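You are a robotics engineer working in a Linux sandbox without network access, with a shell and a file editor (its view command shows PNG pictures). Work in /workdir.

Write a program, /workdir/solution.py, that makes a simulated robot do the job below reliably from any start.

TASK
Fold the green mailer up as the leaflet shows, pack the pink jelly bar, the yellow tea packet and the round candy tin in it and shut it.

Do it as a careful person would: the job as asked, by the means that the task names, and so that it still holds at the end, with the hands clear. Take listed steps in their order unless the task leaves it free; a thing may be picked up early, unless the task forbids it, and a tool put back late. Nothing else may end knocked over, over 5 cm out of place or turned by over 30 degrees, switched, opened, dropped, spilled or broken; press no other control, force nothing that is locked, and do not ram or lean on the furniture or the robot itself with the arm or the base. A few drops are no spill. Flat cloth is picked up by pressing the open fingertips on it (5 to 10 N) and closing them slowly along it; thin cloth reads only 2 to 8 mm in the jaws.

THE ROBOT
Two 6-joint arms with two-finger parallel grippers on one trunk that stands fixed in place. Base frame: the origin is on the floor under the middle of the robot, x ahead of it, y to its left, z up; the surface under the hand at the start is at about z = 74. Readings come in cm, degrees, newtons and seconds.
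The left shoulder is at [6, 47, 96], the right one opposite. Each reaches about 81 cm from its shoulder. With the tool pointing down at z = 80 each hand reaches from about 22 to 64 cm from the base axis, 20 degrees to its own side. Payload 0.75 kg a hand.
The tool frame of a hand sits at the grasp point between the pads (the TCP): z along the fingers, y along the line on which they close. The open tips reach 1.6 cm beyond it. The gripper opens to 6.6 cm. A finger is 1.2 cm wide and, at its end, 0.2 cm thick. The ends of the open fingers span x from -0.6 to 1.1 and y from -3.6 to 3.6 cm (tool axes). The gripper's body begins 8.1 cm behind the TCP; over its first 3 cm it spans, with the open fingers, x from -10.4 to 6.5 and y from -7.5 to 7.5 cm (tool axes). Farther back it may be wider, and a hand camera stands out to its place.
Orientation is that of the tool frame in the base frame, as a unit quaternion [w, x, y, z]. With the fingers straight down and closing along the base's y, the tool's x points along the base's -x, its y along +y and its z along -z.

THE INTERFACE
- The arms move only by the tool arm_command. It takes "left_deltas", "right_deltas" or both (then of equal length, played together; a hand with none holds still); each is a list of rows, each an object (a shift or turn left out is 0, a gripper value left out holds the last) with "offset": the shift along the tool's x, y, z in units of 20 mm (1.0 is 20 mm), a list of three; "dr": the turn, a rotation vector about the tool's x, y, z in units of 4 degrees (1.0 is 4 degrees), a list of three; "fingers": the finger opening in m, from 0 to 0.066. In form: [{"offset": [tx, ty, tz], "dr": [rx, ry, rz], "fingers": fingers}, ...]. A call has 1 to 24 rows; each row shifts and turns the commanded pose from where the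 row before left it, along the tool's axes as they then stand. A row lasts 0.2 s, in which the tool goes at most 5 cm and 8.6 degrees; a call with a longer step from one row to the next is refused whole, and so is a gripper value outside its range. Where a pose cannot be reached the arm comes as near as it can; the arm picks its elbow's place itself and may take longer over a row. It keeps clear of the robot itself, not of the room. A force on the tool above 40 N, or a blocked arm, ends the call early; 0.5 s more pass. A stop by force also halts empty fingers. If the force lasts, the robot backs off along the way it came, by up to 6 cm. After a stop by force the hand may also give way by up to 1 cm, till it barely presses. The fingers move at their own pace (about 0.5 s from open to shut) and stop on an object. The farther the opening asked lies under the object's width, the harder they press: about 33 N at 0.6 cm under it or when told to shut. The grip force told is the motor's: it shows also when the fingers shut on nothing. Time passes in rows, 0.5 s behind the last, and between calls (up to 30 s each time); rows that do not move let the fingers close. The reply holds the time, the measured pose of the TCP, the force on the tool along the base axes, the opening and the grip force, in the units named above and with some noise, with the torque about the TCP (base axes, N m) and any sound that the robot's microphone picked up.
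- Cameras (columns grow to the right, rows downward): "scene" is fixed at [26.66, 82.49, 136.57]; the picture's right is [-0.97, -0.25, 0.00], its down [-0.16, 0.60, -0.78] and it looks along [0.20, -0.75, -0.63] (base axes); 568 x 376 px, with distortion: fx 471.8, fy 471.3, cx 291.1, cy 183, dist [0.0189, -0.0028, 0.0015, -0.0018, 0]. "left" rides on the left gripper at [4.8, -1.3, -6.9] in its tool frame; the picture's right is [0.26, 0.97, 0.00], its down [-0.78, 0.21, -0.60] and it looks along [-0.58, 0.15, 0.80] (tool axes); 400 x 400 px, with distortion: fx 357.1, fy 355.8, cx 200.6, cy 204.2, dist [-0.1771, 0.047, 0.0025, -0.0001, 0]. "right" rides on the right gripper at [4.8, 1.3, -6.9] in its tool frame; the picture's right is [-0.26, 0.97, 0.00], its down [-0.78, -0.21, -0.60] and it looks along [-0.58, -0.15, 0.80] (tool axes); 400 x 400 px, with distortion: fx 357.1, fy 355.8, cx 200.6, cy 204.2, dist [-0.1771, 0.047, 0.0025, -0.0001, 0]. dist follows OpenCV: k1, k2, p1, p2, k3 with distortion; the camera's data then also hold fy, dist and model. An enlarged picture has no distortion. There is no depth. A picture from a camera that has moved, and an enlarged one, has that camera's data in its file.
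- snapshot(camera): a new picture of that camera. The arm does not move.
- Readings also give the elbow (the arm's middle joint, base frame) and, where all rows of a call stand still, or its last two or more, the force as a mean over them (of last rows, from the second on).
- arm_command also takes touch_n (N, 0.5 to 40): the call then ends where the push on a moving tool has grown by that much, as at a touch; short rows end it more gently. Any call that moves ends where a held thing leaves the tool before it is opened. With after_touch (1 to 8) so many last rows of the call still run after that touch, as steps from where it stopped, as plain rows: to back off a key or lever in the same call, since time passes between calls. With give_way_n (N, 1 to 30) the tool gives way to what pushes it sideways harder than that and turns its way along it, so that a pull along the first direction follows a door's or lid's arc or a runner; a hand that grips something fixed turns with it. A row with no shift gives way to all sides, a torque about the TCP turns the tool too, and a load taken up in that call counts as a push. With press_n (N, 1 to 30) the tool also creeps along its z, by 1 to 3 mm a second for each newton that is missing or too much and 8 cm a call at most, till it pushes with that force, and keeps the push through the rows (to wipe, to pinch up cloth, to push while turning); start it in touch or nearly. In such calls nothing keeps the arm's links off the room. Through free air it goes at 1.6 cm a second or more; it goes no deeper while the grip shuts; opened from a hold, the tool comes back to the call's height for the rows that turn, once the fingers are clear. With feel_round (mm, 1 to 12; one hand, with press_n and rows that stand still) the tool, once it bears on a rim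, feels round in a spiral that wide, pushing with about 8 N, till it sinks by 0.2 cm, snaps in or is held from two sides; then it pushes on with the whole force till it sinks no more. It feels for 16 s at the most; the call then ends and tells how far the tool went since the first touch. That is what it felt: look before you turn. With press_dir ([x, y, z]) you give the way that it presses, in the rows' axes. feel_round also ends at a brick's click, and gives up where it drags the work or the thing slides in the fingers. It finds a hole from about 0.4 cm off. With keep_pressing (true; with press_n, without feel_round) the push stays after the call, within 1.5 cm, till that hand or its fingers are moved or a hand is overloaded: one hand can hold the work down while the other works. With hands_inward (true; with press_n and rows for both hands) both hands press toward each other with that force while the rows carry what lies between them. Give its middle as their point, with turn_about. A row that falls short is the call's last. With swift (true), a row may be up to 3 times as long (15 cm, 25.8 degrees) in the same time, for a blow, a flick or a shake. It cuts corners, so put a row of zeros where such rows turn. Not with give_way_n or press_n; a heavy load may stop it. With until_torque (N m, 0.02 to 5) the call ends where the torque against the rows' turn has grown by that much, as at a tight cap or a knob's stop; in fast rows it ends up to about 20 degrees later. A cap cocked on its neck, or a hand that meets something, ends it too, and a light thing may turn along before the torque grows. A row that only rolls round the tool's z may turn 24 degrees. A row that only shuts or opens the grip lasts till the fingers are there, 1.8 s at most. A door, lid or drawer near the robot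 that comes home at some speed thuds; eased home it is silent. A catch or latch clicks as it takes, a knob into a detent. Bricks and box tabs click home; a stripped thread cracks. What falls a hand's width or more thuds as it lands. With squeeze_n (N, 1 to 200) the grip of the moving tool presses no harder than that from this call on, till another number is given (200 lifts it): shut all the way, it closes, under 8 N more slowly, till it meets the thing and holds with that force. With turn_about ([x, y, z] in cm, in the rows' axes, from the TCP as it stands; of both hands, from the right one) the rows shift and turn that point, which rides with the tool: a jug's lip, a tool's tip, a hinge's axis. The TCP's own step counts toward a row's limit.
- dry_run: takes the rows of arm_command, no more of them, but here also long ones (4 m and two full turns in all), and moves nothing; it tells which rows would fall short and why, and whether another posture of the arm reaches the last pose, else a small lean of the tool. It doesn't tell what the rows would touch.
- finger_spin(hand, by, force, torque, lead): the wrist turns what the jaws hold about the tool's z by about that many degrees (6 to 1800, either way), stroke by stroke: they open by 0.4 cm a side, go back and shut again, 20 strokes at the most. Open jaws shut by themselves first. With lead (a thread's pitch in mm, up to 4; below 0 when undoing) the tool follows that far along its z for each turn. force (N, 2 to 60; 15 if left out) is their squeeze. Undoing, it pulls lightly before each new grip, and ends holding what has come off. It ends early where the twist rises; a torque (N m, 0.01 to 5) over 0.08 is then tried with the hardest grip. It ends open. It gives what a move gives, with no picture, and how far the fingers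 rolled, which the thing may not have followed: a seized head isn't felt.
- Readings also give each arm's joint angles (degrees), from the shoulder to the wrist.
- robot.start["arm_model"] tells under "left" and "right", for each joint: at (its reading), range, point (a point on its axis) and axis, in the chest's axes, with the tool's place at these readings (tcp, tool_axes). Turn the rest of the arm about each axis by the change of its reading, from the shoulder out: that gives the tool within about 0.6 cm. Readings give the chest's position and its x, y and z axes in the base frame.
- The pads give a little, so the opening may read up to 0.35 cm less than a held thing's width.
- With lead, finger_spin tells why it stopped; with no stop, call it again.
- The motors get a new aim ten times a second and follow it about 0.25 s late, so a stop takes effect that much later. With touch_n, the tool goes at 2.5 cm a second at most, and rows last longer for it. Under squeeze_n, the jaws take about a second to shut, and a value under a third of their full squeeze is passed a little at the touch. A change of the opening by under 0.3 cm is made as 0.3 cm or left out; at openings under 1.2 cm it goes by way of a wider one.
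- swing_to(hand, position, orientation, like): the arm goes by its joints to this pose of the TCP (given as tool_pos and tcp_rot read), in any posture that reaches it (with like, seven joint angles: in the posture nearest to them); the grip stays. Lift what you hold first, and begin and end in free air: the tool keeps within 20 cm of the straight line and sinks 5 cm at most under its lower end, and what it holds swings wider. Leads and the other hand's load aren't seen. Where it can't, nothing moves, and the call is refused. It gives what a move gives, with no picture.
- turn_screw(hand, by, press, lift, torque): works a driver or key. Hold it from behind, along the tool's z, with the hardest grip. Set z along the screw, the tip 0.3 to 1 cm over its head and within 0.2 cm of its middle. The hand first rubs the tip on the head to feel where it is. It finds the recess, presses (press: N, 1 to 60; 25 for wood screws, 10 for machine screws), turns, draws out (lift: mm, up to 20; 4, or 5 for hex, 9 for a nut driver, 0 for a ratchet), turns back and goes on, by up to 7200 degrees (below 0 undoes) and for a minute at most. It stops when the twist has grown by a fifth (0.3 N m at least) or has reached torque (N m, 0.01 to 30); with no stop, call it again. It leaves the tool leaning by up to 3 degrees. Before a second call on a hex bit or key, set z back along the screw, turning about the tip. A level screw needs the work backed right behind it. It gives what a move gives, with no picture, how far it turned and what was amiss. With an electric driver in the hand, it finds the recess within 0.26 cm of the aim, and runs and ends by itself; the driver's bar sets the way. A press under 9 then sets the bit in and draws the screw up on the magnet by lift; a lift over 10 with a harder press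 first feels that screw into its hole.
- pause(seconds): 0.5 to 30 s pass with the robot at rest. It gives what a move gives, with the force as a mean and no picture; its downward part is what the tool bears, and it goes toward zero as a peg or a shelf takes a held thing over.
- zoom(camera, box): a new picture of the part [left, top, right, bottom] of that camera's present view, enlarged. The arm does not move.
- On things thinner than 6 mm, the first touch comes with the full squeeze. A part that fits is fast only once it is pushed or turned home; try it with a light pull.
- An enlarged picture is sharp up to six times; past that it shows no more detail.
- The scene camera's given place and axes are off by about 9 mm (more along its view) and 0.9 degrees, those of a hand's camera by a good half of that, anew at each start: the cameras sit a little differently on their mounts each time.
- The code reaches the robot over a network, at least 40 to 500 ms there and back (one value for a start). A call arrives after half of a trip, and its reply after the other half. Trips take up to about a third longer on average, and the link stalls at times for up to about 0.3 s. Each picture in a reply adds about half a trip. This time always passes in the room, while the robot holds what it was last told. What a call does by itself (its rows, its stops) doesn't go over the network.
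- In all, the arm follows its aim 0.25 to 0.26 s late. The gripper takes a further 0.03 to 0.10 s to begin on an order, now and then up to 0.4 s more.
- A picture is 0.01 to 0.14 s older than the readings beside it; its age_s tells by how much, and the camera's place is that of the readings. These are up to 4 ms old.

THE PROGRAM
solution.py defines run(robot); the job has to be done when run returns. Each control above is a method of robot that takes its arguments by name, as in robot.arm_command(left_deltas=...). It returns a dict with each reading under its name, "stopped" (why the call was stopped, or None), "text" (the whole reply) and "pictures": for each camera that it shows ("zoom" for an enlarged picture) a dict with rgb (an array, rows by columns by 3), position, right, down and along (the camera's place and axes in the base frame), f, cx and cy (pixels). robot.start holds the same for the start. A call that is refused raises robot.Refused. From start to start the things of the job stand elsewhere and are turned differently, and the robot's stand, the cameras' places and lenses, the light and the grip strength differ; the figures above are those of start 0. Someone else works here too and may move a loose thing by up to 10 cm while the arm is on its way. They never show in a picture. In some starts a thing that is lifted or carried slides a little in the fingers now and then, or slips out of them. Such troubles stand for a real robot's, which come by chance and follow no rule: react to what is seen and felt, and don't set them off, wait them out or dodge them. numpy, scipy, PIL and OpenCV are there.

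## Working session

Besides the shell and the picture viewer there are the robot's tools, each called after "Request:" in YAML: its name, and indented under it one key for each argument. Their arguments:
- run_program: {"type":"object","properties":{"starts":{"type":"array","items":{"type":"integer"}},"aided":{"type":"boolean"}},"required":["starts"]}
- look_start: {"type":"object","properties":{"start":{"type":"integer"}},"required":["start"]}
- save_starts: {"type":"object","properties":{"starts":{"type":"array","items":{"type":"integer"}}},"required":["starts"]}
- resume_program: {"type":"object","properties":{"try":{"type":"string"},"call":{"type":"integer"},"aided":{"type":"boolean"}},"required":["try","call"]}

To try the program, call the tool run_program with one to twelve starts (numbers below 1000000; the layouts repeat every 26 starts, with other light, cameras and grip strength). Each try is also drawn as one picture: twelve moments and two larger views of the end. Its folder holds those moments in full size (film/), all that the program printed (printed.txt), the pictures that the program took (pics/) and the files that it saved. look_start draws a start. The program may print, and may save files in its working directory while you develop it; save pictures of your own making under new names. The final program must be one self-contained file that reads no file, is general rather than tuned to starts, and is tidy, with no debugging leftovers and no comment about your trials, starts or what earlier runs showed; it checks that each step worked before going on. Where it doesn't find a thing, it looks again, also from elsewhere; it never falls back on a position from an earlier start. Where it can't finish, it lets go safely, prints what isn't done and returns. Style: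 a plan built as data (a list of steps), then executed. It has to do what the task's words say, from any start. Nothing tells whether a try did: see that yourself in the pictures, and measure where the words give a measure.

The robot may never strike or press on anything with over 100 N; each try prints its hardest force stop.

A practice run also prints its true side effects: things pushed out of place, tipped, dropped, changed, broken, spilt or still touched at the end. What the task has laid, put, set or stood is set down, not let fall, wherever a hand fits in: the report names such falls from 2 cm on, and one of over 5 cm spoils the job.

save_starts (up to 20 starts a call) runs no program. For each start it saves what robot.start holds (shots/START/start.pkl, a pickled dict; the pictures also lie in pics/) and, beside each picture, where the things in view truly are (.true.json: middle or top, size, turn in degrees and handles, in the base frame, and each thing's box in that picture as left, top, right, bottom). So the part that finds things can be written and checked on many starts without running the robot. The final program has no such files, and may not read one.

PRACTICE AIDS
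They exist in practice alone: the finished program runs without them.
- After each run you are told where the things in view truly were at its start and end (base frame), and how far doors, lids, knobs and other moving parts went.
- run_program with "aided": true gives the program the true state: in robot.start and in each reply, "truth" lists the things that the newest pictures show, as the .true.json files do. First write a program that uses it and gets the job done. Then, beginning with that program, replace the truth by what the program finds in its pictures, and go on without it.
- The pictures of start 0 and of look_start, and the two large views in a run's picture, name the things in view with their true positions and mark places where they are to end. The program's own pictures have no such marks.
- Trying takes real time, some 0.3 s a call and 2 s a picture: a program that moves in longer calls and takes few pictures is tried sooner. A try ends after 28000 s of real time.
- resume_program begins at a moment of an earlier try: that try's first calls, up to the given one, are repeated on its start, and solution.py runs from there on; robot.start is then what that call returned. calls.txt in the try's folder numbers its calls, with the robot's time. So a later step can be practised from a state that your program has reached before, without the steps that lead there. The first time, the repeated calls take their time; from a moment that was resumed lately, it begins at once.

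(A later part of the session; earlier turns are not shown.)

```bash
cd /workdir && cat src/arm.py src/model.py src/motion.py
```

```text
from functools import lru_cache
from itertools import combinations, product

import cv2
import numpy as np
from scipy.spatial import ConvexHull
from scipy.spatial.transform import Rotation

HANDS = ("left", "right")
TABLE_Z = 74.0
UP = np.array([0.0, 0.0, 1.0])


def unit(v):
    v = np.asarray(v, float)
    return v / np.linalg.norm(v)


def rot(vector):
    return cv2.Rodrigues(np.asarray(vector, float))[0]


def rotvec(matrix):
    return Rotation.from_matrix(matrix).as_rotvec()


def rx(a):
    c, s = np.cos(a), np.sin(a)
    return np.array([[1, 0, 0], [0, c, -s], [0, s, c]])


def ry(a):
    c, s = np.cos(a), np.sin(a)
    return np.array([[c, 0, s], [0, 1, 0], [-s, 0, c]])


def rz(a):
    c, s = np.cos(a), np.sin(a)
    return np.array([[c, -s, 0], [s, c, 0], [0, 0, 1]])


def frame(R=np.eye(3), p=(0, 0, 0)):
    T = np.eye(4)
    T[:3, :3], T[:3, 3] = R, p
    return T


def inverse(T):
    return frame(T[:3, :3].T, -T[:3, :3].T @ T[:3, 3])


def apply(T, points):
    return np.asarray(points, float) @ T[:3, :3].T + T[:3, 3]


def blend(A, B, t):
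    turn = rotvec(A[:3, :3].T @ B[:3, :3])
    return frame(A[:3, :3] @ rot(turn * t), A[:3, 3] + (B[:3, 3] - A[:3, 3]) * t)


def gap(A, B):
    """Distance (cm) and angle (degrees) between two poses."""
    cosine = (np.trace(A[:3, :3].T @ B[:3, :3]) - 1) / 2
    return np.linalg.norm(A[:3, 3] - B[:3, 3]), np.degrees(np.arccos(np.clip(cosine, -1, 1)))


class Kinematics:
    """One arm's joints (radians), in the sense of the right arm; the left arm is its mirror image."""

    FLANGE = ry(np.pi / 2)
    STIFFNESS = np.array([150, 265, 227, 30, 37, 10.4])

    def __init__(self, hand, start):
        model = start["arm_model"][hand]
        points = np.array(model["point"])
        self.sense = np.array([-1, 1, 1, -1, 1, -1] if hand == "left" else [1] * 6)
        self.shoulder = points[1] + np.round(start["chest position"], 1)
        upper = points[3] - points[1]
        self.upper = np.linalg.norm(upper)
        self.kink = np.arctan2(np.hypot(*upper[:2]), upper[2]) - np.radians(model["at"][1])
        self.fore = np.linalg.norm(points[5] - points[3])
        self.wrist = np.linalg.norm(np.array(model["tcp"]) - points[5])
        self.limits = np.radians(np.delete(model["range"], 2, axis=0))

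    def joints(self, reading):
        return np.radians(np.delete(reading, 2)) * self.sense

    def links(self, q):
        """The elbow, the wrist's centre and the tool's pose."""
        base = rz(q[0])
        elbow = self.shoulder + base @ ry(q[1] + self.kink) @ UP * self.upper
        fore = base @ ry(q[1] + q[2] - np.pi / 2)
        wrist = elbow + fore[:, 0] * self.fore
        hand = fore @ rx(q[3]) @ ry(q[4]) @ rx(q[5])
        return elbow, wrist, frame(hand @ self.FLANGE, wrist + hand[:, 0] * self.wrist)

    def pose(self, q):
        return self.links(q)[2]

    def give(self, q, point, force):
        """How far the soft joints' aims must lie ahead for the tool to push with this force at this point."""
        local = apply(inverse(self.pose(q)), point)
        levers = np.array([apply(self.pose(q + 1e-4 * step), local) - point for step in np.eye(6)]) / 1e-4
        return levers @ force / 100 / self.STIFFNESS

    def solve(self, T):
        """The joints for a pose of the tool (elbow up, wrist bent down), or None out of reach."""
        w = T[:3, 3] - T[:3, 2] * self.wrist - self.shoulder
        reach = np.linalg.norm(w)
        if not 15 < reach < self.upper + self.fore - 0.05:
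            return None
        inner = np.arccos((self.upper ** 2 + reach ** 2 - self.fore ** 2) / (2 * self.upper * reach))
        bend = np.arccos((reach ** 2 - self.upper ** 2 - self.fore ** 2) / (2 * self.upper * self.fore))
        q0 = np.arctan2(w[1], w[0])
        q1 = np.arctan2(np.hypot(w[0], w[1]), w[2]) - inner - self.kink
        q2 = bend + self.kink
        M = (rz(q0) @ ry(q1 + q2 - np.pi / 2)).T @ T[:3, :3] @ self.FLANGE.T
        return np.array([q0, q1, q2, np.arctan2(M[1, 0], -M[2, 0]), np.arccos(np.clip(M[0, 0], -1, 1)),
                         np.arctan2(M[0, 1], M[0, 2])])


# The mailer's frame: origin on the table under the middle of its floor, x toward the lid, y to the left.
CARD = 0.3


def mirrored(half):
    return half + [(x, -y) for x, y in reversed(half)]


def mailer_panels():
    """name -> (parent, a point of the crease, the direction away from it, outline) in the flat blank."""
    notch = [(-10.75 + np.cos(a), np.sin(a)) for a in np.linspace(np.pi / 2, 0.2, 5)]
    corner = [(23.9 + 2 * np.cos(a), 4.7 + 2 * np.sin(a)) for a in np.linspace(0, np.pi / 2, 6)]
    ear = [(5.35, 8.0), (10.55, 8.0), (10.4, 10.2), (8.95, 12.5), (5.75, 12.5), (5.35, 12.1)]
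    wing = [(11.15, 7.2), (20.0, 7.2), (18.3, 11.85), (15.2, 11.85), (13.6, 10.85), (12.3, 9.7), (11.5, 8.5)]
    panels = {
        "floor": (None, (0, 0), (0, 0), mirrored([(5.15, 8.33), (-5.15, 8.33)])),
        "front": ("floor", (-5.15, 0), (-1, 0), mirrored([(-5.15, 8.0), (-10.75, 8.0)] + notch)),
        "back": ("floor", (5.15, 0), (1, 0), mirrored([(10.95, 8.0), (5.15, 8.0)])),
        "lid": ("back", (10.95, 0), (1, 0), mirrored([(20.8, 7.2), (10.95, 7.2)])),
        "flap": ("lid", (20.8, 0), (1, 0), mirrored(corner + [(20.8, 6.7)])),
    }
    for side, s in (("left", 1), ("right", -1)):
        for name, parent, crease, outline in (
                ("front ear", "front", 8.0, [(-x, y) for x, y in ear]),
                ("back ear", "back", 8.0, ear),
                ("wing", "lid", 7.2, wing),
                ("outer", "floor", 8.33, [(-5.2, 8.33), (5.2, 8.33), (5.2, 14.13), (-5.2, 14.13)]),
                ("top", side + " outer", 14.13, [(-4.8, 14.13), (4.8, 14.13), (4.8, 14.79), (-4.8, 14.79)]),
                ("inner", side + " top", 14.79, [(-4.8, 14.79), (4.8, 14.79), (4.5, 20.25), (-4.5, 20.25)])):
            panels[f"{side} {name}"] = (parent, (0, s * crease), (0, s), [(x, s * y) for x, y in outline])
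    return panels


PANELS = mailer_panels()
NAMES = list(PANELS)
SLOTS = [[(x, s * y) for x, y in ((-1.05, 7.3), (1.05, 7.3), (1.05, 7.75), (-1.05, 7.75))] for s in (1, -1)]
GRID, GRID_ORIGIN = 40, np.array([-12.0, -22.0])


def panel_chart():
    """The flat blank as a raster of panel numbers (-1: no card)."""
    chart = np.full((44 * GRID, 40 * GRID), -1, np.int16)
    shapes = [(PANELS[name][3], k) for k, name in enumerate(NAMES)] + [(slot, -1) for slot in SLOTS]
    for outline, number in shapes:
        cv2.fillPoly(chart, [np.round((np.array(outline) - GRID_ORIGIN) * GRID).astype(np.int32)], number)
    return chart


CHART = panel_chart()


def panel_at(xy):
    cell = np.round((np.nan_to_num(xy) - GRID_ORIGIN) * GRID)
    return CHART[np.clip(cell[..., 1], 0, CHART.shape[0] - 1).astype(int), np.clip(cell[..., 0], 0, CHART.shape[1] - 1).astype(int)]


def edge_samples(spacing=0.35):
    """Points on the blank's cut edges: panel number, place, outward direction."""
    found = []
    for outline, number in [(PANELS[name][3], k) for k, name in enumerate(NAMES)] + [(slot, 0) for slot in SLOTS]:
        corners = np.array(outline)
        for a, b in zip(corners, np.roll(corners, -1, axis=0)):
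            count = int(round(np.linalg.norm(b - a) / spacing))
            for t in (np.arange(count) + 0.5) / max(count, 1):
                point, normal = a + (b - a) * t, unit([b[1] - a[1], a[0] - b[0]])
                for outward in (normal, -normal):
                    if panel_at(point + 0.07 * outward) < 0 and panel_at(point - 0.07 * outward) == number:
                        found.append([number, *point, *outward])
    found = np.array(found)
    return found[:, 0].astype(int), found[:, 1:3], found[:, 3:5]


EDGE_PANEL, EDGE_POINT, EDGE_OUT = edge_samples()


def panel_frames(folds, base=np.eye(4)):
    """For each panel, the transform from the flat blank to its place with these folds (degrees)."""
    frames = {"floor": base}
    for name, (parent, crease, away, _) in PANELS.items():
        if parent:
            R = rot(np.array([away[1], -away[0], 0.0]) * np.radians(folds.get(name, 0.0)))
            pivot = np.array([*crease, CARD / 2])
            frames[name] = frames[parent] @ frame(R, pivot - R @ pivot)
    return frames


def cast(frames, origin, rays):
    """For each ray: how far (in ray lengths) it goes before it meets card, and whether that is a green face."""
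    depth, green = np.full(len(rays), np.inf), np.zeros(len(rays), bool)
    for number, name in enumerate(NAMES):
        T = frames[name]
        o, d = T[:3, :3].T @ (origin - T[:3, 3]), rays @ T[:3, :3]
        rise = np.where(np.abs(d[:, 2]) < 1e-6, 1e-6, d[:, 2])
        levels = np.linspace(CARD, 0, 4) if o[2] > CARD / 2 else np.linspace(0, CARD, 4)
        for k, level in enumerate(levels):
            t = (level - o[2]) / rise
            hit = (t > 0) & (t < depth) & (panel_at(o[:2] + t[:, None] * d[:, :2]) == number)
            depth[hit], green[hit] = t[hit], k == 0
    return depth, green


def cuboid(x, y, z):
    return np.array([[a, b, c] for a in x for b in y for c in z], float)


TIP = np.array([0.25, 0.0, 1.78])


def hand_hulls(hand, opening):
    """The gripper as convex parts (corner points in the tool's frame)."""
    half = opening / 2
    sections = [(1.78, (-0.35, 0.85), (0.0, 0.2)), (-3.6, (-2.3, 2.0), (0.4, 2.45)), (-5.3, (-2.9, 2.6), (0.55, 2.55)),
                (-7.0, (-1.9, 1.9), (0.6, 2.55))]
    finger = np.vstack([cuboid(x, (half + y[0], half + y[1]), [z]) for z, x, y in sections])
    side = -1.4 if hand == "left" else 1.4
    return [finger, finger * [1, -1, 1], cuboid((-2, 2), (-7.5, 7.5), (-6.9, -9.5)),
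            cuboid((-3.6, 3.3), (-3, 3), (-8.3, -20)), cuboid((2, 6.5), (side - 1.2, side + 1.2), (-6.5, -8.8)),
            np.vstack([cuboid([x], (-2.2, 2.2), [z]) for x, z in ((-10.2, -8.1), (-11.7, -10.6), (-7.5, -13), (-3.6, -12.5), (-6.3, -10))])]


def hull_planes(points):
    return np.unique(ConvexHull(points).equations.round(4), axis=0)


def wire(points, spacing=1.0):
    """Points along the edges of a convex body."""
    edges = {tuple(sorted(pair)) for face in ConvexHull(points).simplices for pair in combinations(face, 2)}
    return np.vstack([np.linspace(points[a], points[b], int(np.linalg.norm(points[a] - points[b]) / spacing) + 2)
                      for a, b in edges])


@lru_cache(None)
def hand_shape(hand, opening):
    """The gripper's parts as planes, its corners, and points on its edges."""
    hulls = hand_hulls(hand, opening)
    return [hull_planes(hull) for hull in hulls], np.vstack(hulls), np.vstack([wire(hull, 1.5) for hull in hulls])


def card_points(spacing=0.8):
    grid = np.stack(np.meshgrid(np.arange(-11, 26, spacing), np.arange(-21, 21, spacing)), axis=-1).reshape(-1, 2)
    flat = np.vstack([grid, EDGE_POINT[::2] - 0.1 * EDGE_OUT[::2]])
    return {name: np.insert(flat[panel_at(flat) == k], 2, CARD / 2, axis=1) for k, name in enumerate(NAMES)}


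CARD_POINTS = card_points()


class Trouble(Exception):
    """A step did not work and cannot be repeated."""


class Stopped(Trouble):
    """A move was cut short."""


def off_body(hand, pose, opening, margin=0.0):
    x, _, z = apply(pose, hand_shape(hand, np.ceil(opening))[2]).T
    return not np.any((x < 17.8 + margin) & (z < 83.8 + margin))


class Arm:
    """Keeps track of one arm's commanded pose and aims past each joint's friction and sag."""

    def __init__(self, hand, start):
        self.hand = hand
        self.kin = Kinematics(hand, start)
        self.trim = np.zeros((2, 6))
        self.way = np.zeros(6)
        self.offset = np.zeros(6)
        self.read(start)
        self.aim = self.pose.copy()
        self.opening = 6.6
        self.goal = None

    def read(self, reply):
        w, x, y, z = reply[self.hand + "_tcp_rot"]
        self.pose = frame(Rotation.from_quat([x, y, z, w]).as_matrix(), reply[self.hand + "_tool_pos"])
        self.q = self.kin.joints(reply[self.hand + "_joint angles"])
        solved = self.kin.solve(self.pose)
        if solved is not None and np.abs(solved - self.q).max() < np.radians(0.4):
            self.q = (self.q + 2 * solved) / 3
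        self.width = reply[self.hand + "_gripper_width"]
        self.force = np.array(reply[self.hand + "_force"])

    @property
    def true(self):
        return self.kin.pose(self.q + self.offset)

    def solve(self, pose):
        q = self.kin.solve(pose)
        return None if q is None else q - self.offset

    def allows(self, q, opening):
        """Whether the robot takes an aim for these true joint angles: in range and clear of its own body."""
        if q is None or np.abs(q[[3, 5]] - self.offset[[3, 5]]).max() > np.radians(170) or q[4] > np.radians(120):
            return False
        return off_body(self.hand, self.kin.pose(q - self.offset), opening, 0.6)

    def lead(self, q, way):
        """How far the command must lie ahead of the joints for them to move this way (0: to rest)."""
        reach = np.hypot(*(self.kin.links(q)[1] - self.kin.shoulder)[:2])
        rising = np.radians([0.2, -0.15, 0.12, 0.2, 0.2, 0.2]) + self.trim[0]
        falling = np.radians([-0.18, -0.1 - 0.044 * reach, -0.7, -0.18, -0.33, -0.22]) + self.trim[1]
        return (rising + falling) / 2 + way * (rising - falling) / 2

    def commands(self, last, path, rest):
        """Commanded poses that make the joints follow a path of joint angles."""
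        aims = []
        for q in path:
            step = q - last
            moving = np.abs(step) > np.radians(0.03)
            self.way = np.where(moving, np.sign(step), self.way)
            last = np.where(moving, q, last)
            aims.append(self.kin.pose(q + self.lead(q, self.way)))
        if rest:
            aims += [aims[-1]] * 2 + [self.kin.pose(path[-1] + self.lead(path[-1], 0.4 * self.way))]
        return aims

    def learn(self, start, goal):
        """After a move through free air: take over part of what the joints have missed."""
        for j in np.flatnonzero(np.abs(self.q - start) > np.radians(0.15)):
            miss = np.clip(goal[j] - self.q[j], -0.006, 0.006)
            self.trim[0 if self.way[j] > 0 else 1, j] += 0.3 * miss
        self.trim = np.clip(self.trim, -0.01, 0.01)

    def row(self, aim, opening):
        shift = self.aim[:3, :3].T @ (aim[:3, 3] - self.aim[:3, 3])
        turn = np.degrees(rotvec(self.aim[:3, :3].T @ aim[:3, :3]))
        self.aim = aim
        return {"offset": (shift / 2).tolist(), "dr": (turn / 4).tolist(), "fingers": float(opening) / 100}


class Arms:
    """Plays paths of tool poses, as the motors read them, on one or both arms."""

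    def __init__(self, robot):
        self.robot = robot
        self.arm = {hand: Arm(hand, robot.start) for hand in HANDS}
        self.text = ""

    def __getitem__(self, hand):
        return self.arm[hand]

    def take(self, reply):
        for arm in self.arm.values():
            arm.read(reply)
        self.text += reply["text"]
        return reply

    def swing(self, hand, pose):
        """Go by the joints; this also sets the commanded pose to a known value."""
        x, y, z, w = Rotation.from_matrix(pose[:3, :3]).as_quat()
        arm = self.arm[hand]
        like = np.insert(np.degrees(arm.kin.solve(pose)) * arm.kin.sense, 2, 0.0)
        self.take(self.robot.swing_to(hand=hand, position=pose[:3, 3].tolist(), orientation=[w, x, y, z],
                                      like=like.tolist()))
        arm.aim, arm.goal = pose.copy(), None

    def play(self, paths, openings=None, pushes=None, rest=True, free=False, **options):
        """Each path has one pose a row; openings (cm) are one value or one a row."""
        count = max(len(path) for path in paths.values())
        aims, grips, joints, before = {}, {}, {}, {}
        for hand, path in paths.items():
            arm = self.arm[hand]
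            joints[hand] = [arm.solve(pose) for pose in list(path) + [path[-1]] * (count - len(path))]
            if any(q is None for q in joints[hand]):
                raise Trouble(f"the {hand} hand does not reach")
            for k, (point, force) in enumerate((pushes or {}).get(hand, [])):
                if np.any(force):
                    joints[hand][k] = joints[hand][k] + arm.kin.give(joints[hand][k] + arm.offset, point, force)
            joints[hand][len(path):] = [joints[hand][len(path) - 1]] * (count - len(path))
            before[hand] = arm.q if arm.goal is None else arm.goal
            arm.goal = joints[hand][-1]
            aims[hand] = arm.commands(before[hand], joints[hand], rest)
            grip = list(np.atleast_1d((openings or {}).get(hand, arm.opening)))
            grips[hand] = grip + [grip[-1]] * (len(aims[hand]) - len(grip))
            if not all(off_body(hand, aim, width) for aim, width in zip(aims[hand], grips[hand])):
                arm.goal = None
                raise Trouble(f"the {hand} hand would meet the robot")
            arm.opening = grip[-1]
        rows = {hand: [] for hand in paths}
        for k in range(len(next(iter(aims.values())))):
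            starts = {hand: self.arm[hand].aim for hand in paths}
            parts = int(max(max(d / 4.8, a / 8.3) for d, a in (gap(starts[h], aims[h][k]) for h in paths))) + 1
            for part in range(1, parts + 1):
                for hand in paths:
                    rows[hand].append(self.arm[hand].row(blend(starts[hand], aims[hand][k], part / parts), grips[hand][k]))
        total = len(next(iter(rows.values())))
        for chunk in np.array_split(np.arange(total), (total + 23) // 24):
            deltas = {hand + "_deltas": [rows[hand][k] for k in chunk] for hand in paths}
            reply = self.take(self.robot.arm_command(**deltas, **options))
            if reply["stopped"] or "out of reach" in reply["text"]:
                for hand in paths:
                    self.arm[hand].aim, self.arm[hand].goal = self.arm[hand].pose.copy(), None
                raise Stopped(reply["stopped"] or "a hand fell short")
        if free:
            for hand in paths:
                self.arm[hand].learn(before[hand], joints[hand][-1])
        return reply


def line(A, B, step=3.0, turn=7.0):
    """Poses from A (left out) to B, at most step cm and turn degrees apart."""
    distance, angle = gap(A, B)
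    count = int(max(distance / step, angle / turn)) + 1
    return [blend(A, B, (k + 1) / count) for k in range(count)]


def tool_axes(roll, lean=(0, 0)):
    """Fingers down with the hand's camera looking along the bearing roll (degrees); lean then moves
    the wrist over by so many degrees toward x and y."""
    return rot(np.radians([-lean[1], lean[0], 0])) @ rz(np.radians(roll)) @ np.diag([-1.0, 1.0, -1.0])
```

```bash
cd /workdir && cat src/cell.py src/ops.py src/dev.py src/x_9.py
```

```text
# A key is one pose of a hand in the mailer's frame: the place of a fingertip (finger -1 or 1; 0 is midway between
# them), the hand's roll and lean, the opening, and the force with which the tip pushes.
POINT, ROLL, LEAN, OPENING, FINGER, PUSH = slice(0, 3), 3, slice(4, 6), 6, 7, slice(8, 11)
OPEN = 6.6


def key(point, roll=0, lean=(0, 0), opening=0, finger=0, push=(0, 0, 0)):
    return np.array([*point, roll, *lean, opening, finger, *push], float)


def moved(k, shift=(0, 0, 0), push=(0, 0, 0), opening=None):
    return key(k[POINT] + shift, k[ROLL], k[LEAN], k[OPENING] if opening is None else opening, k[FINGER], push)


def mirror(k, side):
    return k * [1, side, 1, side, 1, side, 1, side, 1, side, 1]


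def key_pose(k):
    R = tool_axes(k[ROLL], k[LEAN])
    return frame(R, k[POINT] - R @ (TIP + [0, k[FINGER] * k[OPENING] / 2, 0]))


def set_on(k, level, force=0):
    """The key raised or lowered till the fingers bear on this level."""
    lowest = apply(key_pose(k), np.vstack(hand_hulls("left", k[OPENING])[:2]))[:, 2].min()
    return moved(k, (0, 0, level - lowest), (0, 0, -force))


def between(a, b, step, turn):
    count = int(max(np.linalg.norm(b[POINT] - a[POINT]) / step, gap(key_pose(a), key_pose(b))[1] / turn,
                    abs(b[ROLL] - a[ROLL]) / turn, abs(b[OPENING] - a[OPENING]) / 1.6,
                    np.abs(b[PUSH] - a[PUSH]).max() / 6)) + 1
    return [a + (b - a) * (k + 1) / count for k in range(count)]


def other(hand):
    return HANDS[hand == "left"]


class Cell:
    """Both arms, what is known of the things on the table, and moves among them."""

    HOME = {"left": frame(tool_axes(0), (28, 42, 100)), "right": frame(tool_axes(0), (28, -30, 100))}

    def __init__(self, robot):
        self.robot = robot
        self.arms = Arms(robot)
        self.box = np.eye(4)
        self.folds = {}
        self.things = {}
        self.keys = {}
        self.leaflet_x = 59.0

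    def obstacles(self, hand):
        frames = panel_frames(self.folds, self.box)
        arm = self.arms[other(hand)]
        elbow, wrist, pose = arm.kin.links(arm.q + arm.offset)
        forearm = np.linspace(wrist, elbow, 12)[:, None] + 4 * np.vstack([np.eye(3), -np.eye(3)])
        body = apply(pose, hand_shape(arm.hand, round(arm.opening))[2])
        return np.vstack([apply(frames[name], points) for name, points in CARD_POINTS.items()]
                         + [body, forearm.reshape(-1, 3), *self.things.values()])

    def clearance(self, hand, pose, opening, cloud):
        planes, corners, _ = hand_shape(hand, round(2 * opening) / 2)
        local = apply(inverse(pose), cloud)
        local = local[(np.abs(local - [-2.5, 0, -9]) < [13, 11, 14]).all(axis=1)]
        x, _, z = apply(pose, corners).T
        gaps = [3.0, z.min() - TABLE_Z, (self.leaflet_x + 0.3 * (z - TABLE_Z) - x).min()]
        if len(local):
            gaps += [(local @ part[:, :3].T + part[:, 3]).max(axis=1).min() for part in planes]
        return min(gaps)

    def route(self, hand, goal, opening):
        """Joint paths through free air from where the hand is to a pose: away, across, and in."""
        arm, cloud = self.arms[hand], self.obstacles(hand)
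        ends = [arm.q + arm.offset, arm.kin.solve(goal)]
        if not arm.allows(ends[1], opening):
            raise Trouble(f"the {hand} hand does not reach")
        openings = [arm.opening, opening]

        def stretch(a, b):
            fine = [arm.kin.pose(a + (b - a) * t) for t in np.linspace(0, 1, 5)]
            count = int(4 * max(max(d / 3.8, t / 7.6) for d, t in map(gap, fine, fine[1:]))) + 1
            return list(np.linspace(a, b, count + 1)[1:])

        def free(a, b, widths, margins):
            count = 2 * len(stretch(a, b))
            for t in np.random.default_rng(0).permutation(count) + 1:
                q = a + (b - a) * t / count
                margin = margins[0] + (margins[1] - margins[0]) * t / count
                if any(not arm.allows(q, w) or self.clearance(hand, arm.kin.pose(q), w, cloud) < margin for w in widths):
                    return False
            return True

        gates = []
        for q, width in zip(ends, openings):
            pose = arm.kin.pose(q)
            near = min(self.clearance(hand, pose, width, cloud) - 0.3, 1.2)
            inward = unit((arm.kin.shoulder - pose[:3, 3]) * [1, 1, 0])
            shifts = [UP * up - pose[:3, 2] * back + inward * pull
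                      for up, back, pull in product((0, 2.5, 6, 11, 17), (0, 3, 8), (0, 6))]
            tries = [(np.linalg.norm(s), arm.kin.solve(frame(pose[:3, :3], pose[:3, 3] + s))) for s in shifts]
            gates.append([(cost, gate) for cost, gate in tries
                          if arm.allows(gate, width) and free(q, gate, [width], (min(near, 0.3), 1.2))])
        pairs = sorted(product(*gates), key=lambda pair: pair[0][0] + pair[1][0])
        for middle in ([], [arm.kin.solve(self.HOME[hand])]):
            for (_, first), (_, last) in pairs:
                stops = [first, *middle, last]
                if all(free(a, b, set(openings), (1.2, 1.2)) for a, b in zip(stops, stops[1:])):
                    away = stretch(ends[0], first) if first is not ends[0] else []
                    across = sum((stretch(a, b) for a, b in zip(stops, stops[1:])), [])
                    path = away + across + stretch(last, ends[1])
                    return [arm.kin.pose(q) for q in path], [openings[0]] * len(away) + [opening]
        raise Trouble(f"the {hand} hand finds no free way")

    def travel(self, hand, k):
        path, openings = self.route(hand, self.box @ key_pose(k), k[OPENING])
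        self.keys[hand] = k
        self.arms.play({hand: path}, {hand: openings}, free=True)

    def park(self, hand, opening=OPEN):
        path, openings = self.route(hand, self.HOME[hand], opening)
        self.arms.play({hand: path}, {hand: openings}, free=True)

    def follow(self, hand, keys, step=1.5, turn=7.5, grip=None, rest=False, **options):
        """Move from the hand's last key through these, pushing as they say."""
        rows = []
        for k in keys:
            rows += between(self.keys[hand], k, step, turn)
            self.keys[hand] = k
        self.arms.play({hand: [self.box @ key_pose(k) for k in rows]},
                       {hand: [k[OPENING] for k in rows] if grip is None else grip},
                       {hand: [(apply(self.box, k[POINT]), self.box[:3, :3] @ k[PUSH]) for k in rows]}, rest, **options)

    def play(self, moves):
        for hand, keys, options in moves:
            if options is None:
                self.travel(hand, keys[0])
            else:
                self.follow(hand, keys, **options)

    def room(self, moves, places, detail=False):
        """For each place of the mailer (x, y, heading), the least room (cm) that these moves would have."""
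        turn = np.radians(places[:, 2])
        axes = np.stack([np.cos(turn), -np.sin(turn), np.sin(turn), np.cos(turn)], axis=1).reshape(-1, 2, 2)

        def placed(points):
            x, y = (axes @ points[:, :2].T + places[:, :2, None]).transpose(1, 0, 2)
            return x, y, points[:, 2] + TABLE_Z

        def off_board(x, y, z):
            u, v = (np.abs(row[0] * x + row[1] * y + row[3]) for row in inverse(self.board)[:2])
            return np.maximum(np.maximum(u - 6, v - 12.5), z - TABLE_Z - 3).min(axis=1)

        frames = panel_frames(self.folds)
        x, y, z = placed(np.vstack([apply(frames[name], np.insert(PANELS[name][3], 2, 0, axis=1)) for name in NAMES]))
        rooms = {'card-body': np.maximum(x - 17.5, z - 84).min(axis=1), 'card-leaflet': (self.leaflet_x + 0.3 * (z - TABLE_Z) - x).min(axis=1) + 1,
                 'card-board': off_board(x, y, z) - 0.5, 'edge': places[:, 0] - self.table_x - 3}
        for hand in HANDS:
            arm = self.arms[hand]
            keys = np.array([k for mover, ks, _ in moves if mover == hand for k in ks])
            if not len(keys):
                continue
            poses = [key_pose(k) for k in keys]
            x, y, z = placed(np.array([pose[:3, 3] - pose[:3, 2] * arm.kin.wrist for pose in poses]))
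            reach = np.sqrt((x - arm.kin.shoulder[0]) ** 2 + (y - arm.kin.shoulder[1]) ** 2 + (z - arm.kin.shoulder[2]) ** 2)
            rooms[hand + '-reach'] = (arm.kin.upper + arm.kin.fore - 1 - reach.max(axis=1)) / 1.5
            points = np.vstack([apply(pose, hand_shape(hand, round(k[OPENING]))[1]) for pose, k in zip(poses, keys)])
            x, y, z = placed(points[points[:, 2] < 14])
            rooms[hand + '-body'] = np.maximum(x - 18.4, z - 84.4).min(axis=1)
            rooms[hand + '-leaflet'] = (self.leaflet_x + 0.3 * (z - TABLE_Z) - x).min(axis=1)
            rooms[hand + '-board'] = off_board(x, y, z)
            pressing = keys[keys[:, PUSH][:, 2] < 0]
            if len(pressing):
                rooms[hand + '-edge'] = placed(pressing[:, POINT])[0].min(axis=1) - self.table_x + 1
        return rooms if detail else np.min(list(rooms.values()), axis=0)

    def place(self):
        return np.array([*self.box[:2, 3], np.degrees(np.arctan2(self.box[1, 0], self.box[0, 0]))])

    def slide(self, place):
        """Press the mailer's floor with the left fingertips and draw it to a place."""
        goal, cloud = frame(rz(np.radians(place[2])), (*place[:2], TABLE_Z)), self.obstacles("left")
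        options = []
        for opening, roll, x, y in product((OPEN, 4.5, 3), (0, -90, -180), (0, -1, -2), (0, 2)):
            k = set_on(key((x, y, 0), roll, (0, 0), opening), CARD, 11)
            raised = key_pose(moved(k, 1.5 * UP))
            if self.clearance("left", self.box @ raised, opening, cloud) > 0.8 and all(
                    self.arms["left"].allows(self.arms["left"].kin.solve(box @ key_pose(k)), opening) for box in (self.box, goal)):
                options.append(k)
                break
        if not options:
            raise Trouble("the left hand finds no place to draw the mailer by")
        k = options[0]
        self.play([("left", [moved(k, 2 * UP)], None), ("left", [moved(k), k], {"step": 0.8})])
        shift = goal[:3, 3] - self.box[:3, 3]
        pull = 4 * shift / max(np.linalg.norm(shift), 1.0) + k[PUSH]
        goal[:3, 3] += 0.06 * shift
        boxes = line(self.box, goal, 1.2, 4)
        self.arms.play({"left": [box @ key_pose(k) for box in boxes]}, None,
                       {"left": [(apply(box, k[POINT]), pull) for box in boxes]}, rest=False)
        self.box = goal
        self.follow("left", [moved(k), moved(k, 2 * UP)], step=1.0)

    def stage(self, moves, headings=(-40, 10)):
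        """Bring the mailer to where these moves have room."""
        places = np.array(list(product(np.arange(29, 45, 0.7), range(4, 28), range(headings[0], headings[1] + 1, 5))), float)
        rooms = self.room(moves, places)
        wanted = min(rooms.max(), 2.5)
        for attempt in range(5):
            if self.room(moves, self.place()[None])[0] > min(wanted - 0.5, 1.2) - 0.15 * attempt:
                return
            effort = np.linalg.norm((places - self.place()) / [1, 1, 5], axis=1)
            self.slide(places[np.argmax(np.minimum(rooms, wanted) - 0.03 * effort)])
            self.look()
        raise Trouble("the mailer does not come to a place with room")


# A move is (hand, keys, options). With options None the hand travels through free air to its one key.
def cos(a):
    return np.cos(np.radians(a))


def sin(a):
    return np.sin(np.radians(a))


def to(hand, k):
    return hand, [k], None


def along(hand, keys, **options):
    return hand, list(keys), options


def holding(hand, k, force, moves):
    """These moves, while a fingertip presses the card down."""
    k = set_on(k, CARD, force)
    return [to(hand, moved(k, 2 * UP)), along(hand, [moved(k), k], step=0.8, rest=True), *moves,
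            along(hand, [moved(k), moved(k, 2.2 * UP)], step=1.0)]


def lift_edge(hand, edge, outward, radius, top, force, roll, finger):
    """Catch a cut edge that lies on the table with a fingertip, and carry it up round its crease."""
    outward = np.array([*outward, 0.0])

    def at(angle, out=0.0, push=0, down=0):
        point = np.array([*edge, radius * sin(angle)]) + outward * (radius * (cos(angle) - 1) + out)
        return key(point, roll, 8 * outward[:2], OPEN, finger, -outward * push - UP * down)

    return [to(hand, moved(at(0, 0.9), 1.5 * UP)),
            along(hand, [at(0, 0.9, 0, 3), at(0, 0, 2, 3), at(0, 0, force, 3)], step=0.5),
            along(hand, [at(angle, 0, force) for angle in np.linspace(0, 15, 4)]),
            along(hand, [at(angle, 0, force) for angle in np.linspace(20, top, int(top / 5) - 3)]),
            along(hand, [moved(at(top), outward * (radius * (1 - cos(top)) + 0.9))])]


def on_wall(end, radius, angle, y, off=0.0):
    """A point by the front (end -1) or back (end 1) wall, off cm outside its plane."""
    return end * (5.15 + radius * cos(angle) + off * sin(angle)), y, CARD / 2 + radius * sin(angle) - off * cos(angle)


def lift_front(force=7):
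    return lift_edge('left', (-10.75, 2.2), (-1, 0), 5.6, 42, force, -90, -1)


def crease_front():
    def at(radius, angle, tilt, opening):
        return key(on_wall(-1, radius, angle, 4), -90, (-6, tilt), opening, -1)

    return [to('left', at(6.5, 12, 0, OPEN)),
            along('left', [at(5, 12, 0, OPEN), at(4.4, 28, 0, OPEN), at(4, 55, 6, OPEN), at(4, 90, 15, 5)], step=1.2),
            *[along('left', [at(4.2, a, 25, 3.5) for a in angles_], step=1.2) for angles_ in ((104, 119, 134, 149), (157, 164), (168, 174))],
            along('left', [at(4.5, 130, 25, 3.5), at(5, 95, 25, 3.5), at(8, 80, 25, 3.5)], step=2)]


def lid_key(a, y=5.3):
    return key(on_wall(1, 11, a, y), max(30 - a * 1.1, -95), (-27 + min(a, 60) * 0.45, 47 + min(a, 60) * 0.15), OPEN, 1)


def raise_back():
    at = lid_key
    return [to('left', moved(at(0, 13), 1.5 * UP)),
            along('left', [at(0.3, 13), at(0, 9), at(0, 7.4), at(3)], step=0.8),
            along('left', [at(a) for a in (8, 18, 32, 48, 63, 75, 86)], step=2),
            along('left', [at(a) for a in (70, 50, 30)], step=3)]


def crease_back():
    at = lid_key
    return [along('left', [at(a) for a in range(50, 111, 15)], step=2),
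            along('left', [at(a) for a in (122, 134, 146)], step=2),
            along('left', [at(a) for a in (125, 105, 85, 68)] + [at(68, 16)], step=3)]


HOLD_FRONT = key((3.5, -2.5, 0), 90, (-5, -42))
HOLD_BACK = key((-1.5, -5, 0), 90, (0, -40))
HOLD_STRIP = key((2, -15.3, 0), 0, (0, -30))


import pickle, sys
LOG = []
LOCAL = False


class Spy:
    """Development only: records every call."""
    def __init__(self, robot):
        self.r = robot
        self.start = robot.start
        self.Refused = robot.Refused
        self.last = robot.start
        self.n = 0

    def __getattr__(self, name):
        def call(**kw):
            r = getattr(self.r, name)(**kw)
            self.n += 1
            if name != 'dry_run': self.last = r
            if LOCAL: return r
            with open('text.txt', 'a') as f: print('---', self.n, name, {k: (len(v) if k.endswith('deltas') else v) for k, v in kw.items()}, r.get('stopped'), '\n' + r['text'], file=f)
            return r
        return call


def truth_box(truth):
    th = {t['name']: t for t in truth}
    m = th['green mailer']
    a = np.radians(m['yaw'] + 90)
    return frame(rz(a), [m['centre'][0], m['centre'][1], TABLE_Z])


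def angles(truth):
    return {t['name'][13:]: t['now'] for t in truth if 'now' in t}


def say(*a):
    with open('log.txt', 'a') as f:
        print(*a, file=f)


def fine_box(truth):
    P = []; Q = []
    ref = {'back wall': (5.15, 0), 'front wall': (-5.15, 0)}
    for n, s in (('left', 1), ('right', -1)):
        ref.update({n + ' outer wall': (0, s * 8.33)})
    for t in truth:
        if t['name'][13:] in ref: P.append(ref[t['name'][13:]]); Q.append(t['pivot'][:2])
    if len(P) < 3:
        return truth_box(truth)
    P = np.array(P); Q = np.array(Q); p = P - P.mean(0); q = Q - Q.mean(0)
    a = np.arctan2((p[:, 0] * q[:, 1] - p[:, 1] * q[:, 0]).sum(), (p * q).sum())
    return frame(rz(a), [*(Q.mean(0) - rz(a)[:2, :2] @ P.mean(0)), 74])


def brief(truth):
    m = [t for t in truth if t['name'] == 'green mailer']
    s = ' '.join(''.join(w[0] for w in k.split()) + f'={v:.0f}' for k, v in sorted(angles(truth).items()) if abs(v) >= 1)
    return (f"{m[0]['centre']} {m[0]['yaw']} t{m[0]['tilt']} " if m else '') + s


def zoom_at(robot, cam, p, size):
    d = np.array(p) - cam['position']; z = d @ cam['along']
    u = cam['cx'] + cam['f'] * d @ cam['right'] / z; v = cam['cy'] + cam['f'] * d @ cam['down'] / z
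    w = size / 2 * cam['f'] / z
    return robot.zoom(camera='scene', box=[int(max(u - w, 0)), int(max(v - w * .66, 0)), int(min(u + w, 568)), int(min(v + w * .66, 376))])


TRUTHNAME = {'front wall': 'front', 'back wall': 'back', 'lid': 'lid', 'flap': 'flap', 'tuck flap': 'flap'}
for s_ in ('left', 'right'):
    TRUTHNAME.update({s_ + ' front ear': s_ + ' front ear', s_ + ' back ear': s_ + ' back ear', s_ + ' lid wing': s_ + ' wing', s_ + ' outer wall': s_ + ' outer', s_ + ' wall top': s_ + ' top', s_ + ' inner wall': s_ + ' inner'})


class Lab(Cell):
    """Development only: uses the true state, logs, and saves its state for resuming."""
    OFFSETS = {6: ([-0.2, -0.6, 0.6, 0.3, -0.2, 1.9], [-0.1, -0.3, 0.4, 1, -0.6, 2.3]),
               1: ([-0.2, 0.8, -1.1, 0.7, 1.4, -2.0], [-1.6, -0.3, 0.1, 4.8, 0.4, 2.4])}

    def __init__(self, robot, start, resume=None):
        np.set_printoptions(precision=2, suppress=True, linewidth=200)
        super().__init__(Spy(robot)); A = self.arms
        self.states = {}
        self.board, self.table_x, self.leaflet_x = frame(rz(np.radians(-78)), (38.3, -24, 74)), 20, 59
        if resume and not LOCAL:
            self.states = pickle.load(open(f'/workdir/runs/{resume[0]}/state.pkl', 'rb'))
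            self.cam, self.box, arms, self.keys, *rest = self.states[resume[1]]
            if rest: self.folds = rest[0]
            self.robot.n = resume[1]
            for h in HANDS:
                A[h].aim, A[h].way, A[h].trim, A[h].opening, A[h].offset, A[h].goal = arms[h]
        else:
            self.cam = {k: v for k, v in robot.start['pictures']['scene'].items() if k != 'rgb'}
            if LOCAL: start = None
            for h, o in zip(HANDS, self.OFFSETS.get(start, ([0] * 6, [0] * 6))): A[h].offset = np.radians(o)
            for h in HANDS: A.swing(h, frame(A[h].pose[:3, :3], A[h].pose[:3, 3] + [0, 0, 1.0]))
            self.look()

    def save(self):
        A = self.arms
        if LOCAL: return
        self.states[self.robot.n] = (self.cam, self.box, {h: (A[h].aim.copy(), A[h].way.copy(), A[h].trim.copy(), A[h].opening, A[h].offset, A[h].goal) for h in HANDS}, dict(self.keys), dict(self.folds))
        pickle.dump(self.states, open('state.pkl', 'wb'))

    def look(self):
        t = self.robot.last['truth']
        self.box = fine_box(t); self.folds.update({TRUTHNAME[k]: v for k, v in angles(t).items()})

    def log(self, h, tag=''):
        r = self.robot.last; self.folds.update({TRUTHNAME[k]: v for k, v in angles(r['truth']).items()}); self.save()
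        w = self.arms[h].width / 2; T = inverse(self.box) @ self.arms[h].true; f = self.keys[h][FINGER] if h in self.keys else 0
        say(self.robot.n, r['time'], tag, h[0], apply(T, TIP + [0, f * w, 0]), f'w{2*w:.2f}/{r[h + "_gripper_force"]:.0f}', np.round(self.box[:3, :3].T @ self.arms[h].force).astype(int), brief(r['truth']), r.get('touch', ''), 'CLICK' if 'click' in r['text'] else '')
        if LOCAL: self.robot.r.snap(f'{self.robot.n} {tag}')

    def zoom(self, p=(0, 0, 3), size=35):
        r = zoom_at(self.robot, self.cam, apply(self.box, p), size); self.save()
        return r

    def follow(self, hand, keys, *a, **kw):
        tag = sys._getframe(1).f_code.co_name
        try: super().follow(hand, keys, *a, **kw)
        except Stopped as e: tag += ' STOP'
        self.log(hand, tag)

    def travel(self, hand, k):
        super().travel(hand, k); self.log(hand, 'to')

    def park(self, hand, *a):
        super().park(hand, *a); self.log(hand, 'park')

    def slide(self, place):
        say('slide', self.place(), '->', place); super().slide(place)

    def do(self, moves, **kw):
        self.look(); self.stage(moves, **kw); self.play(moves); self.look()
def run(robot):
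    c = Lab(robot, 6, ('018_start6', 21))
    c.look()
    if not LOCAL: c.follow('right', [moved(c.keys['right'], 3 * UP)])
    c.park('right')
    M = holding('right', HOLD_FRONT, 18, [])
    c.stage(M + lift_front() + crease_front())
    c.play(M[:2])
    for F in (6, 9, 12):
        if LOCAL: break
        c.look()
        c.play(lift_front(F))
        if c.folds['front'] > 10: break
    else: return
    c.look()
    c.play(crease_front() + M[2:])
    c.zoom()
    c.park('right')
    c.do(holding('right', HOLD_BACK, 16, raise_back()) + holding('right', HOLD_STRIP, 18, crease_back()))
    c.zoom()
```

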